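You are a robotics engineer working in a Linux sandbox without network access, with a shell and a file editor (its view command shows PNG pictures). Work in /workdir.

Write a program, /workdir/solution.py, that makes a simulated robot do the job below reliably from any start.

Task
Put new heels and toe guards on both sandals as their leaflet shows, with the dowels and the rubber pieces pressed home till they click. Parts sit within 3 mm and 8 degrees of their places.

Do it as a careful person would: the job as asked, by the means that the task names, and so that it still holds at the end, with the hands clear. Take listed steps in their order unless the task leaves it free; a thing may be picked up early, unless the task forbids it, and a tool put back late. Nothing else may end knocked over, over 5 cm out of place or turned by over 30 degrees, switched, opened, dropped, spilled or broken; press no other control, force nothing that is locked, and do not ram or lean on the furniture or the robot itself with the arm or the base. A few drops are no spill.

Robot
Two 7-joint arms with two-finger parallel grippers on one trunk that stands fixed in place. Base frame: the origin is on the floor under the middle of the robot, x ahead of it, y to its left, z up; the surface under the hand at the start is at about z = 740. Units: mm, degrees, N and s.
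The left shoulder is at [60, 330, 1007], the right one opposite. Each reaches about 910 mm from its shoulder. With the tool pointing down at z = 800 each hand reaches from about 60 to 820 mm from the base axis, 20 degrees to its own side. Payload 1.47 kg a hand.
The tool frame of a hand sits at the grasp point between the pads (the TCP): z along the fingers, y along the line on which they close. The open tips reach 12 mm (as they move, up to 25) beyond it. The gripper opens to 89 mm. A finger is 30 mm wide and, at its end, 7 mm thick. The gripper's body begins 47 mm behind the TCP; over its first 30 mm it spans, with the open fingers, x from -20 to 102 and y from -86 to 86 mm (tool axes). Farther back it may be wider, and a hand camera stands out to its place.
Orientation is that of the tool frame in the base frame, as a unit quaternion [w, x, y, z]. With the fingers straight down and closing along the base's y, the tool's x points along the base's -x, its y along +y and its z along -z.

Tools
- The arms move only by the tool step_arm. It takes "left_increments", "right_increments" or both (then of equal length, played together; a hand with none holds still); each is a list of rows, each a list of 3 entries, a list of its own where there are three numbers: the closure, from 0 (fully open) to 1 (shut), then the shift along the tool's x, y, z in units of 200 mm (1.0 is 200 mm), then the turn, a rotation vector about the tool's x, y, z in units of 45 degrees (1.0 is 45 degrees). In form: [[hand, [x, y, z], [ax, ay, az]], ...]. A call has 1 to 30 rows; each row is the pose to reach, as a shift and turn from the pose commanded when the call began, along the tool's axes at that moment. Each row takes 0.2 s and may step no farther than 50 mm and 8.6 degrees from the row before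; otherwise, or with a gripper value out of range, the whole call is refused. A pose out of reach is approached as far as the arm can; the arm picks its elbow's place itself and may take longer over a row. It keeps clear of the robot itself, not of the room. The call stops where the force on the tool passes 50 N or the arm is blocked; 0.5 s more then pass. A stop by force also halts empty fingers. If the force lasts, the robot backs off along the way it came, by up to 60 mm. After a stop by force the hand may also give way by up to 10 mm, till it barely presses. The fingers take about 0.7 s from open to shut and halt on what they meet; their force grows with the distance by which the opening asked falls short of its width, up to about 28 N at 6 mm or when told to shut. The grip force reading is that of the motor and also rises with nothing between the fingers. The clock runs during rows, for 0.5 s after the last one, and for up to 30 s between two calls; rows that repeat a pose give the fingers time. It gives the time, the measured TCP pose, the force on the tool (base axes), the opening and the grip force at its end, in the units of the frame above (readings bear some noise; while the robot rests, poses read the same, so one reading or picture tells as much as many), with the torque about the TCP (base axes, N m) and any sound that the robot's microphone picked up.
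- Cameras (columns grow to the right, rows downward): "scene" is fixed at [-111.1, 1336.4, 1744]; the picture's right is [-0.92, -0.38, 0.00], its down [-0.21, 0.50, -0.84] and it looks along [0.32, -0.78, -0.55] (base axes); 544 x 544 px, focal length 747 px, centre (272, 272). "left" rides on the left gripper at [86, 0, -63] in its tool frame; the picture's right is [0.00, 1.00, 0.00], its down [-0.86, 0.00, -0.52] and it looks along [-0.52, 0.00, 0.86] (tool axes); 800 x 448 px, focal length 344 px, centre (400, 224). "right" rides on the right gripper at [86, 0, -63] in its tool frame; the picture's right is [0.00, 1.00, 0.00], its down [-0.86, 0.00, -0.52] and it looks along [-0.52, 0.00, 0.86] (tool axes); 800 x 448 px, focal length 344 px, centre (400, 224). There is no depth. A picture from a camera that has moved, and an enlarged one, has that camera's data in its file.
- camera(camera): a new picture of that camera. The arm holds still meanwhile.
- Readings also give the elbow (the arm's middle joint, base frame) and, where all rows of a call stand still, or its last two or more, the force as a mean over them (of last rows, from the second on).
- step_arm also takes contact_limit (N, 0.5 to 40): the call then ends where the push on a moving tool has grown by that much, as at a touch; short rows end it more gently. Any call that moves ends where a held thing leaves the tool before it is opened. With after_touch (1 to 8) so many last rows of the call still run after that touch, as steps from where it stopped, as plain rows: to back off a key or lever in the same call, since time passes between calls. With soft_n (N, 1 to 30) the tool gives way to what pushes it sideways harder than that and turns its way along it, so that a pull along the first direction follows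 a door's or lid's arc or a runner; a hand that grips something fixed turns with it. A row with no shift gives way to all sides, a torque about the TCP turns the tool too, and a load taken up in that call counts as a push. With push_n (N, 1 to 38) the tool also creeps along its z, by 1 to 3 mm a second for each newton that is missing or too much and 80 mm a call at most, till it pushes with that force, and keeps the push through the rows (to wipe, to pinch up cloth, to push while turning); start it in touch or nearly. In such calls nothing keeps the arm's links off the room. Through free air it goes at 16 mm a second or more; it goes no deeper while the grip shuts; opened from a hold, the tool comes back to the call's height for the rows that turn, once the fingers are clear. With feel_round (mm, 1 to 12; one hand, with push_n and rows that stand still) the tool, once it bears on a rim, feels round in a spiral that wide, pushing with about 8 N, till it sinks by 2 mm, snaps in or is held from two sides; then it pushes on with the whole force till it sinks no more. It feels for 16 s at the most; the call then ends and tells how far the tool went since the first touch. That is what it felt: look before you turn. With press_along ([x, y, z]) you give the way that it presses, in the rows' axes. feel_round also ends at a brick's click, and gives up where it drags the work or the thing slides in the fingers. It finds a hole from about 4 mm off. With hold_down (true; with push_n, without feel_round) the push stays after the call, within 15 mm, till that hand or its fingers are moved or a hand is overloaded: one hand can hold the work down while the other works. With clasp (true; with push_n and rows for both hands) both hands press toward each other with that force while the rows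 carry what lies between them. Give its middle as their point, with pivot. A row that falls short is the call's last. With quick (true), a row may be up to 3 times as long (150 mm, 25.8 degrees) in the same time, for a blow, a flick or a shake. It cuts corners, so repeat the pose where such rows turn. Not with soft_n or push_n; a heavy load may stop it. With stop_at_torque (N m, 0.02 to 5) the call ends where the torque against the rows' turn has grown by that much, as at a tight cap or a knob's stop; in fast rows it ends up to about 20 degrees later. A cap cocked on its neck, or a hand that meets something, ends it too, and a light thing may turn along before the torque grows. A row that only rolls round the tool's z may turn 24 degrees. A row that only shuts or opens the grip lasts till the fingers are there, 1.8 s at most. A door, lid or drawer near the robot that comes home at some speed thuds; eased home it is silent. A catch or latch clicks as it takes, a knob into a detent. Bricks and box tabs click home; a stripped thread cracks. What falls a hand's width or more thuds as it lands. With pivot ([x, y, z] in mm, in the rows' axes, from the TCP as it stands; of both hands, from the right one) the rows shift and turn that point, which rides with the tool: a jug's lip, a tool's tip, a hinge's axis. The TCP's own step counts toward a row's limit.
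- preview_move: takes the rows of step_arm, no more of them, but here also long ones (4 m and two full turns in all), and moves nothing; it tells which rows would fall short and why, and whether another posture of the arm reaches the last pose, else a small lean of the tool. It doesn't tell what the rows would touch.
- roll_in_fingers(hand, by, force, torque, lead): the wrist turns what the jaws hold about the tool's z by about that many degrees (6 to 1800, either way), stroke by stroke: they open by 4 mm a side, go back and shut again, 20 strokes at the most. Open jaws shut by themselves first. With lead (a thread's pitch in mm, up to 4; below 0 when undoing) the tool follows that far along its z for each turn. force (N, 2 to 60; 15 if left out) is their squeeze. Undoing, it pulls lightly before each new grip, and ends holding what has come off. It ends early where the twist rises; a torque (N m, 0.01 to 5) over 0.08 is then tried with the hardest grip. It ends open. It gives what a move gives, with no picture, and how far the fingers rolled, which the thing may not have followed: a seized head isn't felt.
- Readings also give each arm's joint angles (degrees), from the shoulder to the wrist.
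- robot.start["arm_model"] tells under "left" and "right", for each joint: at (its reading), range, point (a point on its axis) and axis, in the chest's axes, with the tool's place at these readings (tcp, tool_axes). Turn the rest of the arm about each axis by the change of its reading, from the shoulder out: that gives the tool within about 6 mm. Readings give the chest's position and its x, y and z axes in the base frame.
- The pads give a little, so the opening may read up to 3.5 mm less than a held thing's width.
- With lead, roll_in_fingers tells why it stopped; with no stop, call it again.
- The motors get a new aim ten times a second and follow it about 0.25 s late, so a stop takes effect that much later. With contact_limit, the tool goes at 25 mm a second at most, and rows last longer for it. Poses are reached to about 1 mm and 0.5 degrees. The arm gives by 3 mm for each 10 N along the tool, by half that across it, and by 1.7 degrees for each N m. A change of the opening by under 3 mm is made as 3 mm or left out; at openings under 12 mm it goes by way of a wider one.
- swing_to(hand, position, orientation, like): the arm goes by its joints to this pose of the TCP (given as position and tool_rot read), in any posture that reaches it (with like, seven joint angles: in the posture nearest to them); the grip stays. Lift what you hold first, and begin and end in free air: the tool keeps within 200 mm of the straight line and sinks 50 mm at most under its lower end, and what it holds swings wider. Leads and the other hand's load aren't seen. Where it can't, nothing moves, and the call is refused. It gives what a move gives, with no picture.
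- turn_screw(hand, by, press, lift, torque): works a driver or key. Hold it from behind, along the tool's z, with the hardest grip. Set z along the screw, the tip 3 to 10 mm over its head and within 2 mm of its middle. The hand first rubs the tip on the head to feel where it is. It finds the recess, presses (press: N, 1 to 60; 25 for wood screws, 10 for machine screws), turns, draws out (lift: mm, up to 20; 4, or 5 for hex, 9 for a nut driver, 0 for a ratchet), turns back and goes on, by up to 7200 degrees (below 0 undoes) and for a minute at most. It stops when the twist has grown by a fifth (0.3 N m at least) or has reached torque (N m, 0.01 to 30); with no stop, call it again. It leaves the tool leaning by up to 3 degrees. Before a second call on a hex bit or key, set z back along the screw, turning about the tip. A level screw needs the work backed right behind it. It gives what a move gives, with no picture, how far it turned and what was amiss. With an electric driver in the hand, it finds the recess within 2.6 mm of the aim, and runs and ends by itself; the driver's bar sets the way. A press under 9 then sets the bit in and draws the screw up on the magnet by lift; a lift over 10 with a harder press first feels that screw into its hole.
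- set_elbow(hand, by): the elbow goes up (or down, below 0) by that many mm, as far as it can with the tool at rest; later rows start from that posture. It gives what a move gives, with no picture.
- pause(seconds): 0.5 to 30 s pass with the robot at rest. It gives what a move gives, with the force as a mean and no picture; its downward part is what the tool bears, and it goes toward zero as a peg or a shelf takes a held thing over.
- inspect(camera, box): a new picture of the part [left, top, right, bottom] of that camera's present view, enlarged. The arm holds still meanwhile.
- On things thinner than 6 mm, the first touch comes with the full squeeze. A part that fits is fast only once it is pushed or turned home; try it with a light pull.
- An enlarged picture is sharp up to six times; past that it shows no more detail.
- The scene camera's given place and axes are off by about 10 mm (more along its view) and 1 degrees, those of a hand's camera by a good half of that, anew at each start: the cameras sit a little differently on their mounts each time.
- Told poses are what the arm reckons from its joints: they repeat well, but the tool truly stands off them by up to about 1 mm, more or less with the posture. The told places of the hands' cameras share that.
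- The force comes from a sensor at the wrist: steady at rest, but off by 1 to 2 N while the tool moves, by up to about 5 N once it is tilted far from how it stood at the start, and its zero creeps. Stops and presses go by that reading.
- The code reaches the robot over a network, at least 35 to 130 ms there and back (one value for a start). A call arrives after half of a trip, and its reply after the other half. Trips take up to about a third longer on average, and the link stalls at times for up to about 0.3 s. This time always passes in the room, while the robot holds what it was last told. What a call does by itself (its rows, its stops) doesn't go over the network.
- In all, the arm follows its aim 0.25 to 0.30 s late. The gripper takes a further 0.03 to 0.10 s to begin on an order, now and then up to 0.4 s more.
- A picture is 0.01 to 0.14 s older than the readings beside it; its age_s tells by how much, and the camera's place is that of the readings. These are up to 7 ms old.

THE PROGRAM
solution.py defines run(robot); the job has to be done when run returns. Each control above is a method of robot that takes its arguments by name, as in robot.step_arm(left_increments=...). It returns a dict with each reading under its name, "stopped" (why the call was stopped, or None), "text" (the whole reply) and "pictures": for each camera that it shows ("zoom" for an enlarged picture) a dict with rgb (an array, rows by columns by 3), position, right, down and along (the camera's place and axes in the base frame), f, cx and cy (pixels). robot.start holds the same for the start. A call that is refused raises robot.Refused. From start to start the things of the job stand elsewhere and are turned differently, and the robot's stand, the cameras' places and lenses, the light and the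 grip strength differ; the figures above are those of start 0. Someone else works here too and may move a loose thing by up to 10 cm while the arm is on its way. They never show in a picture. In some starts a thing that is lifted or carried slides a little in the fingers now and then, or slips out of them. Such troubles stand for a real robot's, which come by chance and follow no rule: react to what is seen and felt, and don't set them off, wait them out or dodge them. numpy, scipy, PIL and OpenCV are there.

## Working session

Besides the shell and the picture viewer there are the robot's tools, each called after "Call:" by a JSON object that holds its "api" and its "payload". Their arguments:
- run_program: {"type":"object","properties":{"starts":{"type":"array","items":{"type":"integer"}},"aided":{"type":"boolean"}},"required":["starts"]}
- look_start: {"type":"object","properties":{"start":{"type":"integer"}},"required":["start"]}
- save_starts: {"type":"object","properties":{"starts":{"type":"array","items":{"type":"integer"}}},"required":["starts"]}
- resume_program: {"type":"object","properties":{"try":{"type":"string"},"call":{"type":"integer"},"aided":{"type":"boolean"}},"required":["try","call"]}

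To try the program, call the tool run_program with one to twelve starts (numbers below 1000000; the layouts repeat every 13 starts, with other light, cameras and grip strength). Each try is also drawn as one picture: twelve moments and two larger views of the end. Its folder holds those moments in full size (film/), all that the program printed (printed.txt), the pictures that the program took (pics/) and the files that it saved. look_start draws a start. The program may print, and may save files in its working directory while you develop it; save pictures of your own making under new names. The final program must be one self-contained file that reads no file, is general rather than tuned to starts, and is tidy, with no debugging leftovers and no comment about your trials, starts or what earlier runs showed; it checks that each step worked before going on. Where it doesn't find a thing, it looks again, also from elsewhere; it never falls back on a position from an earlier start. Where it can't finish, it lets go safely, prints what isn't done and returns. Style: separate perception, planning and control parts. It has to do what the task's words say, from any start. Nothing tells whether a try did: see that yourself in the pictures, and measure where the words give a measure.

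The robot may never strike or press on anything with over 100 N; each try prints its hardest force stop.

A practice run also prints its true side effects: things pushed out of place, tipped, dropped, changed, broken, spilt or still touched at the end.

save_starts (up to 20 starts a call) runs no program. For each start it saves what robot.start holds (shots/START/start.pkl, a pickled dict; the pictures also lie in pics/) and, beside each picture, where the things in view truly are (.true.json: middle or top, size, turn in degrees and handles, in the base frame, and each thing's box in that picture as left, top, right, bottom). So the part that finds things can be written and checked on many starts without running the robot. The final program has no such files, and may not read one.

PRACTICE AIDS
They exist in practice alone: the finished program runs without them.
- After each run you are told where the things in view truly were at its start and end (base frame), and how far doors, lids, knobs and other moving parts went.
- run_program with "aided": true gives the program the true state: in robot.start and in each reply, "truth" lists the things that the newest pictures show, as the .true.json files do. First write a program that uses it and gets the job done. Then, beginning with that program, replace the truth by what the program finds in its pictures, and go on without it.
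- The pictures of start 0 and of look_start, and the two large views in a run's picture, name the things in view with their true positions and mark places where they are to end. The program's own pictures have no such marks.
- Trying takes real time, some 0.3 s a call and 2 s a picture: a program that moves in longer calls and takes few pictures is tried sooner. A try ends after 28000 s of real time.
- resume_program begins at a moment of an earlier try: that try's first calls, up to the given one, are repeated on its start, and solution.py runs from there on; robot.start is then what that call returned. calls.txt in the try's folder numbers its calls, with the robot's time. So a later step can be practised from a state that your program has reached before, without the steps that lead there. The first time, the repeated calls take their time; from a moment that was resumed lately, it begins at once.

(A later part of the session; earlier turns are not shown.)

View /tmp/chk708.png

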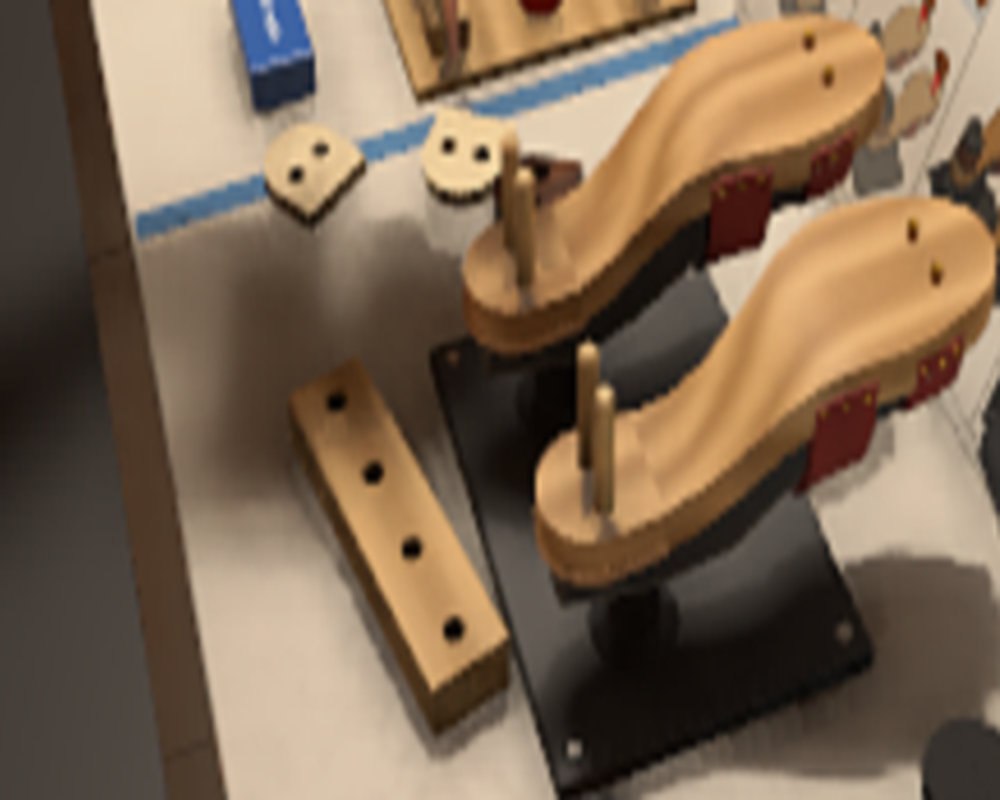

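```bash
cd /workdir && grep -n "^# ===" -A1 solution.py | grep -v "====" | grep -v "^--" | head -20; sed -n '/^class Job/,$p' solution.py | head -520
```

```text
43-# Geometry
45-
207-# The hand, in the tool's axes
209-
246-# The things of the job
252-
402-# Perception
404-
980-# Planning
982-
1613-# Control
1615-
1906-# Finding things
1908-
2103-# The job
2105-
class Job:
    def __init__(self, robot):
        self.crew = Crew(robot)
        self.scout = Scout(robot, self.crew)
        self.left_over = list(STEPS)
        self.last_seen = None  # where a part was before it went missing

    @property
    def bench(self):
        return self.scout.bench

    # ----- getting a part into the hand

    def choose(self, kind, site):
        """The part to take next and the plan for it; one that lies badly is seen to first."""
        bench, arms = self.bench, self.crew.arms
        ready = [part for part in bench.spare(kind) if bench.is_ready(part)]
        for part in bench.spare(kind):
            plan = part not in ready and plan_recovery(bench, arms, part)
            if plan:
                return plan, part
        for planner in (partial(plan_transfer, site=site), plan_recovery):
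            options = [(plan, part) for part in ready for plan in [planner(bench, arms, part)] if plan]
            if options:
                return min(options, key=lambda option: option[0].cost + 0.4 * arms.index(option[0].arm))
        raise NotToBeHad("no %s is to be seen where a hand can take it" % kind.name)

    def take(self, plan, part):
        """Looks once more at the part and picks it up."""
        bench, arm = self.bench, plan.arm
        self.scout.use(arm)
        arm.ask_opening(plan.opening)
        arm.travel(look_pose(bench, plan, part), bench.travel_z)
        found = self.scout.sight(arm.look(), part)
        bench.loose.remove(part)
        self.last_seen = part.middle
        if found is None:
            raise Trouble("the %s is no longer where it was" % part.kind.name)
        if not poses_agree(found.pose, part.pose, 15.0, 30.0):
            bench.loose.append(found)
            raise Trouble("the %s lies otherwise than it seemed" % part.kind.name)
        tool = found.pose @ inverse(plan.held)
        bench.snags.append(tool)
        before = shift(*40.0 * way_in(tool)) @ tool
        arm.go(raised_to(before, arm.aim[2, 3]), rest=0)
        if not arm.move(before, tool, step=5.0, touch=4.0) and arm.height_over(tool) > 2.0:
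            raise Trouble("something is in the fingers' way to the %s" % part.kind.name)
        arm.grip(plan.width, plan.opening)
        arm.load = Part(part.kind, inverse(arm.pose) @ found.pose)
        self.last_seen = None
        aside = way_out(bench, found, tool, plan.width)
        if aside is not None:
            arm.move(shift(z=aside[2]) @ tool, shift(*aside) @ tool, step=4.0, touch=5.0)
        arm.go(shift(z=25.0) @ arm.aim, step=10.0, rest=0)
        bench.snags.pop()

    def drag(self, drag, part):
        """Moves a part, or what stands beside it, with the finger tips; the part has to be looked for again then."""
        bench, arm = self.bench, drag.arm
        bench.snags.append(drag.tool)
        bench.loose.remove(part)
        self.last_seen = part.middle
        self.scout.use(arm)
        arm.ask_opening(0.0)
        arm.travel(raised_to(drag.tool, bench.table_z + 160.0), bench.travel_z)
        if not arm.move(drag.tool, step=5.0, touch=3.0) and arm.height_over(drag.tool) > 4.0:
            raise Trouble("something is in the fingers' way to the %s" % drag.thing.kind.name)
        if drag.thing.kind is RACK:
            bench.rack_leeway -= np.linalg.norm(drag.way)
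        arm.draw(drag.tool, drag.way, drag.force)
        drag.thing.pose = shift(*drag.way) @ drag.thing.pose
        self.last_seen = part.middle
        arm.rise(bench.table_z + 160.0 - arm.pose[2, 3])

    def hold_of(self, arm):
        """Looks how the part sits in the fingers, and gives that as a plan without a target."""
        arm.go(raised_to(arm.aim, self.bench.table_z + 170.0))
        fit = fit_held(arm.look(), arm.load.kind, arm.load.pose)
        if fit.support > 0.45:
            arm.load.pose = fit.pose
        return Plan(arm, arm.load.pose, arm.held_width, None, None, 0.0)

    def set_right(self, arm):
        """Gets the part in the fingers right side up if it can, by way of the other hand. Returns the hold on it."""
        kind, hold = arm.load.kind, self.hold_of(arm)
        handover = upright_hold(kind, hold.held) is None and plan_handover(self.crew.arms, hold, kind)
        if handover:
            self.crew.hand_over(arm, handover)
            hold = self.hold_of(handover.plan.arm)
            self.scout.use(hold.arm)
        held = upright_hold(kind, hold.held)
        hold.arm.load.pose = hold.held if held is None else held
        return hold._replace(held=hold.arm.load.pose)

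    def lay_down(self, hold, site):
        """Leaves the part in the fingers on a free spot of the table."""
        arm, kind = hold.arm, hold.arm.load.kind
        self.scout.use(arm)
        target = plan_laying(self.bench, self.crew.arms, hold, kind, site)
        tool = target @ inverse(hold.held)
        arm.travel(shift(z=50.0) @ tool, tool[2, 3] + CARRYING_HEIGHT, rest=0)
        arm.move(shift(z=-6.0) @ tool, step=5.0, touch=3.0)
        arm.ease()
        arm.let_go()
        part = Part(kind, target)
        if self.bench.is_ready(part):
            self.bench.loose.append(part)
        else:
            self.last_seen = part.middle
        arm.rise(50.0)

    def fetch(self, kind, site):
        """Takes a part and returns the plan for it; or None if it could only be moved to be taken better."""
        if self.bench.misses(kind) and (self.last_seen is not None or not self.bench.spare(kind)):
            self.scout.search(kind, place_of(site) if self.last_seen is None else self.last_seen)
        self.last_seen = None
        plan, part = self.choose(kind, site)
        if isinstance(plan, Drag):
            self.drag(plan, part)
            return None
        self.take(plan, part)
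        if plan.target is not None:
            return plan
        hold = self.set_right(plan.arm)
        if kind is DOWEL and upright_hold(kind, hold.held) is not None:
            plan = plan_placing(self.bench, hold, kind, site, self.bench.solids())
            if plan.cost < np.inf:
                return plan
        self.lay_down(hold, site)
        return None

    # ----- putting it in its place

    def aim_at(self, view, kind, y):
        """Where a part of this kind has to enter, from the hole, dowels or pins that the view shows."""
        site = self.bench.site(kind, y)
        if kind is DOWEL:
            return fit_hole(view, site)
        if kind is GUARD:
            return fit_pins(view, site)
        hidden = DOWEL_LENGTH - kind.entry
        fits = [fit_standing_dowel(view, self.bench.site(DOWEL, y + side * HOLE_Y), hidden, 4.0) for side in (1, -1)]
        tops = [top_of(fit.pose) for fit in fits]
        pose = shift(*np.mean(tops, 0)[:2], site[2, 3]) @ turn(z=azimuth(tops[0] - tops[1]) - 90.0)
        return Fit(pose, min(fit.support for fit in fits))

    def line_up(self, arm, spin, y):
        """Looks at the part in the fingers and at its place. Returns how it is held and where it has to go."""
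        kind = arm.load.kind
        site = self.bench.site(kind, y)
        tool = site @ spin @ inverse(arm.load.pose)
        back = turn(z=heading(tool))[:3, 0] * (15.0 if kind is DOWEL else 45.0)
        stance = shift(*back) @ shift(z=DOWEL_LENGTH + 20.0 if kind is DOWEL else kind.entry + 25.0) @ tool
        arm.travel(stance, stance[2, 3] + (5.0 if gap(arm.aim, tool) > 20.0 else 0.0))
        view = arm.look()
        grip = fit_held(view, kind, arm.load.pose)
        target = self.aim_at(view.behind([Part(kind, view.tool @ grip.pose).solid]), kind, y)
        if not poses_agree(grip.pose, arm.load.pose, 3.0, 4.0):
            arm.load.pose = grip.pose
        return grip.pose, target.pose if target.support > 0.55 else site

    def enter(self, arm, tool):
        """Lowers the part into its hole or onto its dowels or pins. Tells whether it went in."""
        kind = arm.load.kind
        inside = max(kind.entry - 8.0, 0.0)
        arm.go(raised_to(tool, arm.aim[2, 3]), shift(z=kind.entry + 12.0) @ tool, step=15.0, rest=2)
        arm.sounds.clear()
        arm.move(shift(z=inside) @ tool, step=3.0, touch=3.0)
        touched = arm.height_over(tool)
        arm.press(tool, 7.0, 6.0 if kind in RUBBER_KINDS else -inside - 1.0, step=1.5)
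        height = arm.height_over(tool)
        if kind is DOWEL:  # it sinks a little under a light push once it is in the hole
            return height < max(touched - 2.2, inside + 1.0)
        return arm.clicked or -1.5 < height < inside + 4.5

    def push_on(self, arm, held, tool):
        """Pushes the part down as far as the fingers' grip allows. Tells whether it is safe to let go."""
        kind = arm.load.kind
        if not kind.clicks:
            arm.move(shift(z=-2.0) @ tool, step=3.0, touch=4.0)
            arm.press(tool, 18.0, -1.5)
        else:
            arm.press(tool, 26.0, 2.5)
        home = arm.clicked if kind.clicks else abs(arm.height_over(tool)) < 1.6
        arm.ease()
        if home:
            return True
        view = arm.look()
        x, y, z = place_of(view.tool @ fit_held(view, kind, held).pose) - place_of(tool @ held)
        return np.hypot(x, y) < 3.5 and z < (7.5 if kind is DOWEL else 4.8)

    def set_on(self, arm, spin, y):
        """Puts the part in the fingers in its place and lets go. Tells whether it clicked."""
        kind = arm.load.kind
        sag = 0.0  # a picture tells distance poorly: by so much the part hangs lower than it seems
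        for nudge in NUDGES:
            held, target = self.line_up(arm, spin, y)
            sight = carry(held, kind.shape.middle) - place_of(arm.mount)
            held = shift(*sag * sight / -np.dot(arm.aim[2, :3], sight)) @ held
            tool = target @ shift(*nudge) @ spin @ inverse(held)
            if self.enter(arm, tool):
                if kind in HEEL_KINDS:  # the dowels have play and follow
                    tool = self.bench.site(kind, y) @ spin @ inverse(held)
                if self.push_on(arm, held, tool):
                    arm.let_go()
                    arm.rise(55.0)
                    return arm.clicked
            elif abs(arm.height_over(tool) - kind.entry - 0.5) > 1.3:
                sag = np.clip(sag + arm.height_over(tool) - kind.entry - 0.5, -6.0, 6.0)
            arm.ease()
            arm.rise(max(kind.entry - arm.height_over(tool), 0.0) + 15.0)
        raise Trouble("the %s does not go on" % kind.name)

    def inspect(self, views, kind, y):
        """How far, sideways and in height, the views show a part off its site; None if they show none there."""
        site = self.bench.site(kind, y)
        fit = max((fit_on_site(view, kind, site) for view in views), key=lambda fit: fit.support, default=NO_FIT)
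        height = fit.pose[2, 3] - site[2, 3]
        return (gap(fit.pose, site), height) if fit.support > 0.6 and height > -2.0 else None

    def press_home(self, kind, y):
        """Presses on the part with the finger tips, and makes sure that it ends at its height."""
        top = carry(self.bench.site(kind, y), (0, 0, kind.height))
        opening = 0.0 if kind.clicks else 20.0
        arm, tool = plan_press(self.bench, self.crew.arms, top, opening)
        self.scout.use(arm)
        arm.ask_opening(opening)
        arm.travel(shift(z=kind.entry + 15.0) @ tool, top[2] + kind.entry + 45.0)
        arm.sounds.clear()
        arm.move(shift(z=-3.0) @ tool, step=3.0, touch=3.0)
        arm.press(tool, 30.0 if kind.clicks else 20.0, 3.5, step=3.0)
        height = arm.height_over(tool)
        arm.ease()
        arm.rise(kind.entry + 30.0)
        if not (arm.clicked or abs(height) < 2.2):
            raise Trouble("the %s is %.1f mm off its height" % (kind.name, height))

    # ----- the steps

    def clear_hands(self, site):
        """Frees the hands after a step has failed."""
        self.crew.disengage()
        for arm in self.crew.arms:
            try:
                if arm.load is not None:
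                    self.lay_down(self.hold_of(arm), site)
            finally:
                if arm.load is not None:
                    self.last_seen = carry(arm.pose @ arm.load.pose, arm.load.kind.shape.middle)
                    arm.leave_load()

    def fell_into_place(self, kind, y):
        """Tells whether the part that has slipped came down on its site; if so it is pressed home."""
        site = self.bench.site(kind, y)
        if gap(shift(*self.last_seen), site) > 35.0:
            return False
        off = self.inspect(self.scout.look_closely(carry(site, (0, 0, kind.height))), kind, y)
        if off is None or off[0] > ASKEW:
            return False
        self.press_home(kind, y)
        return True

    def attempt(self, kind, y):
        """One go at putting a part in its place. Tells whether it is there now."""
        site = self.bench.site(kind, y)
        plan = self.fetch(kind, site)
        if plan is None:
            return False
        clicked = self.set_on(plan.arm, placed_at(inverse(site) @ plan.target, (0, 0, 0)), y)
        self.last_seen = place_of(site)
        off = self.inspect([plan.arm.look()], kind, y)
        if off and (clicked if kind.clicks else off[1] < 2.5 and off[0] < ASKEW):
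            return True
        if off and off[0] > ASKEW:
            raise Trouble("the %s lies askew" % kind.name)
        self.press_home(kind, y)
        return True

    def fit(self, kind, y):
        """Puts a part in its place, whatever happens on the way. Tells whether that was done."""
        site = self.bench.site(kind, y)
        attempts, mishap = ATTEMPTS, None
        while attempts > 0:
            attempts -= 1
            try:
                if mishap:
                    self.clear_hands(site)
                if (isinstance(mishap, Slipped) and self.fell_into_place(kind, y)) or self.attempt(kind, y):
                    self.bench.fitted.append(Part(kind, site))
                    self.last_seen = None
                    return True
                mishap = None
            except SETBACKS as trouble:
                print("%s: %s" % (name_of(kind, y), trouble))
                mishap = trouble
                if isinstance(trouble, Slipped):
                    self.last_seen = trouble.place
                if isinstance(trouble, NotToBeHad):
                    self.bench.forget(kind)
                    attempts -= ATTEMPTS // 3
        self.clear_hands(site)
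        self.last_seen = None
        return False

    def has_to_wait(self, kind, y):
        """Tells whether something that belongs under the part is not on yet."""
        earlier = self.left_over[:self.left_over.index((kind, y))]
        return kind in HEEL_KINDS and any(other_y * y > 0 for _, other_y in earlier)

    def work(self):
        """Goes through the steps that are left, in the leaflet's order."""
        for kind, y in list(self.left_over):
            if not self.has_to_wait(kind, y) and self.fit(kind, y):
                self.left_over.remove((kind, y))
            if any(arm.heard_pop for arm in self.crew.arms):
                self.review()

    def review(self):
        """Presses once more on each dowel and rubber piece that lies open; one that is not home is to be done anew."""
        for arm in self.crew.arms:
            arm.heard_pop = False
        for kind, y in STEPS:
            covered = kind is DOWEL and (TIP, SANDAL_Y[int(y < 0)]) not in self.left_over
            if not kind.clicks or covered or (kind, y) in self.left_over:
                continue
            try:
                self.press_home(kind, y)
            except Trouble as trouble:
                print("%s: %s" % (name_of(kind, y), trouble))
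                self.crew.disengage()
                self.bench.strike_off(kind, y)
                self.left_over = [step for step in STEPS if step in self.left_over or step == (kind, y)]

    def withdraw(self):
        """Leaves the hands empty, and high over the table where they began."""
        steps = [] if self.bench is None else [partial(self.clear_hands, self.bench.stand)]
        for step in steps + [partial(arm.travel, arm.home, arm.home[2, 3]) for arm in self.crew.arms]:
            try:
                step()
            except SETBACKS as trouble:
                print(trouble)


def name_of(kind, y):
    return "%s on the %s sandal" % (kind.name, "left" if y > 0 else "right")


def run(robot):
    job = Job(robot)
    try:
        job.scout.get_bearings()
        job.work()
        job.review()
        job.work()
    except SETBACKS as trouble:
        print(trouble)
    job.withdraw()
    print("Not done: " + ", ".join(name_of(*step) for step in job.left_over) if job.left_over else "All parts are on.")
```

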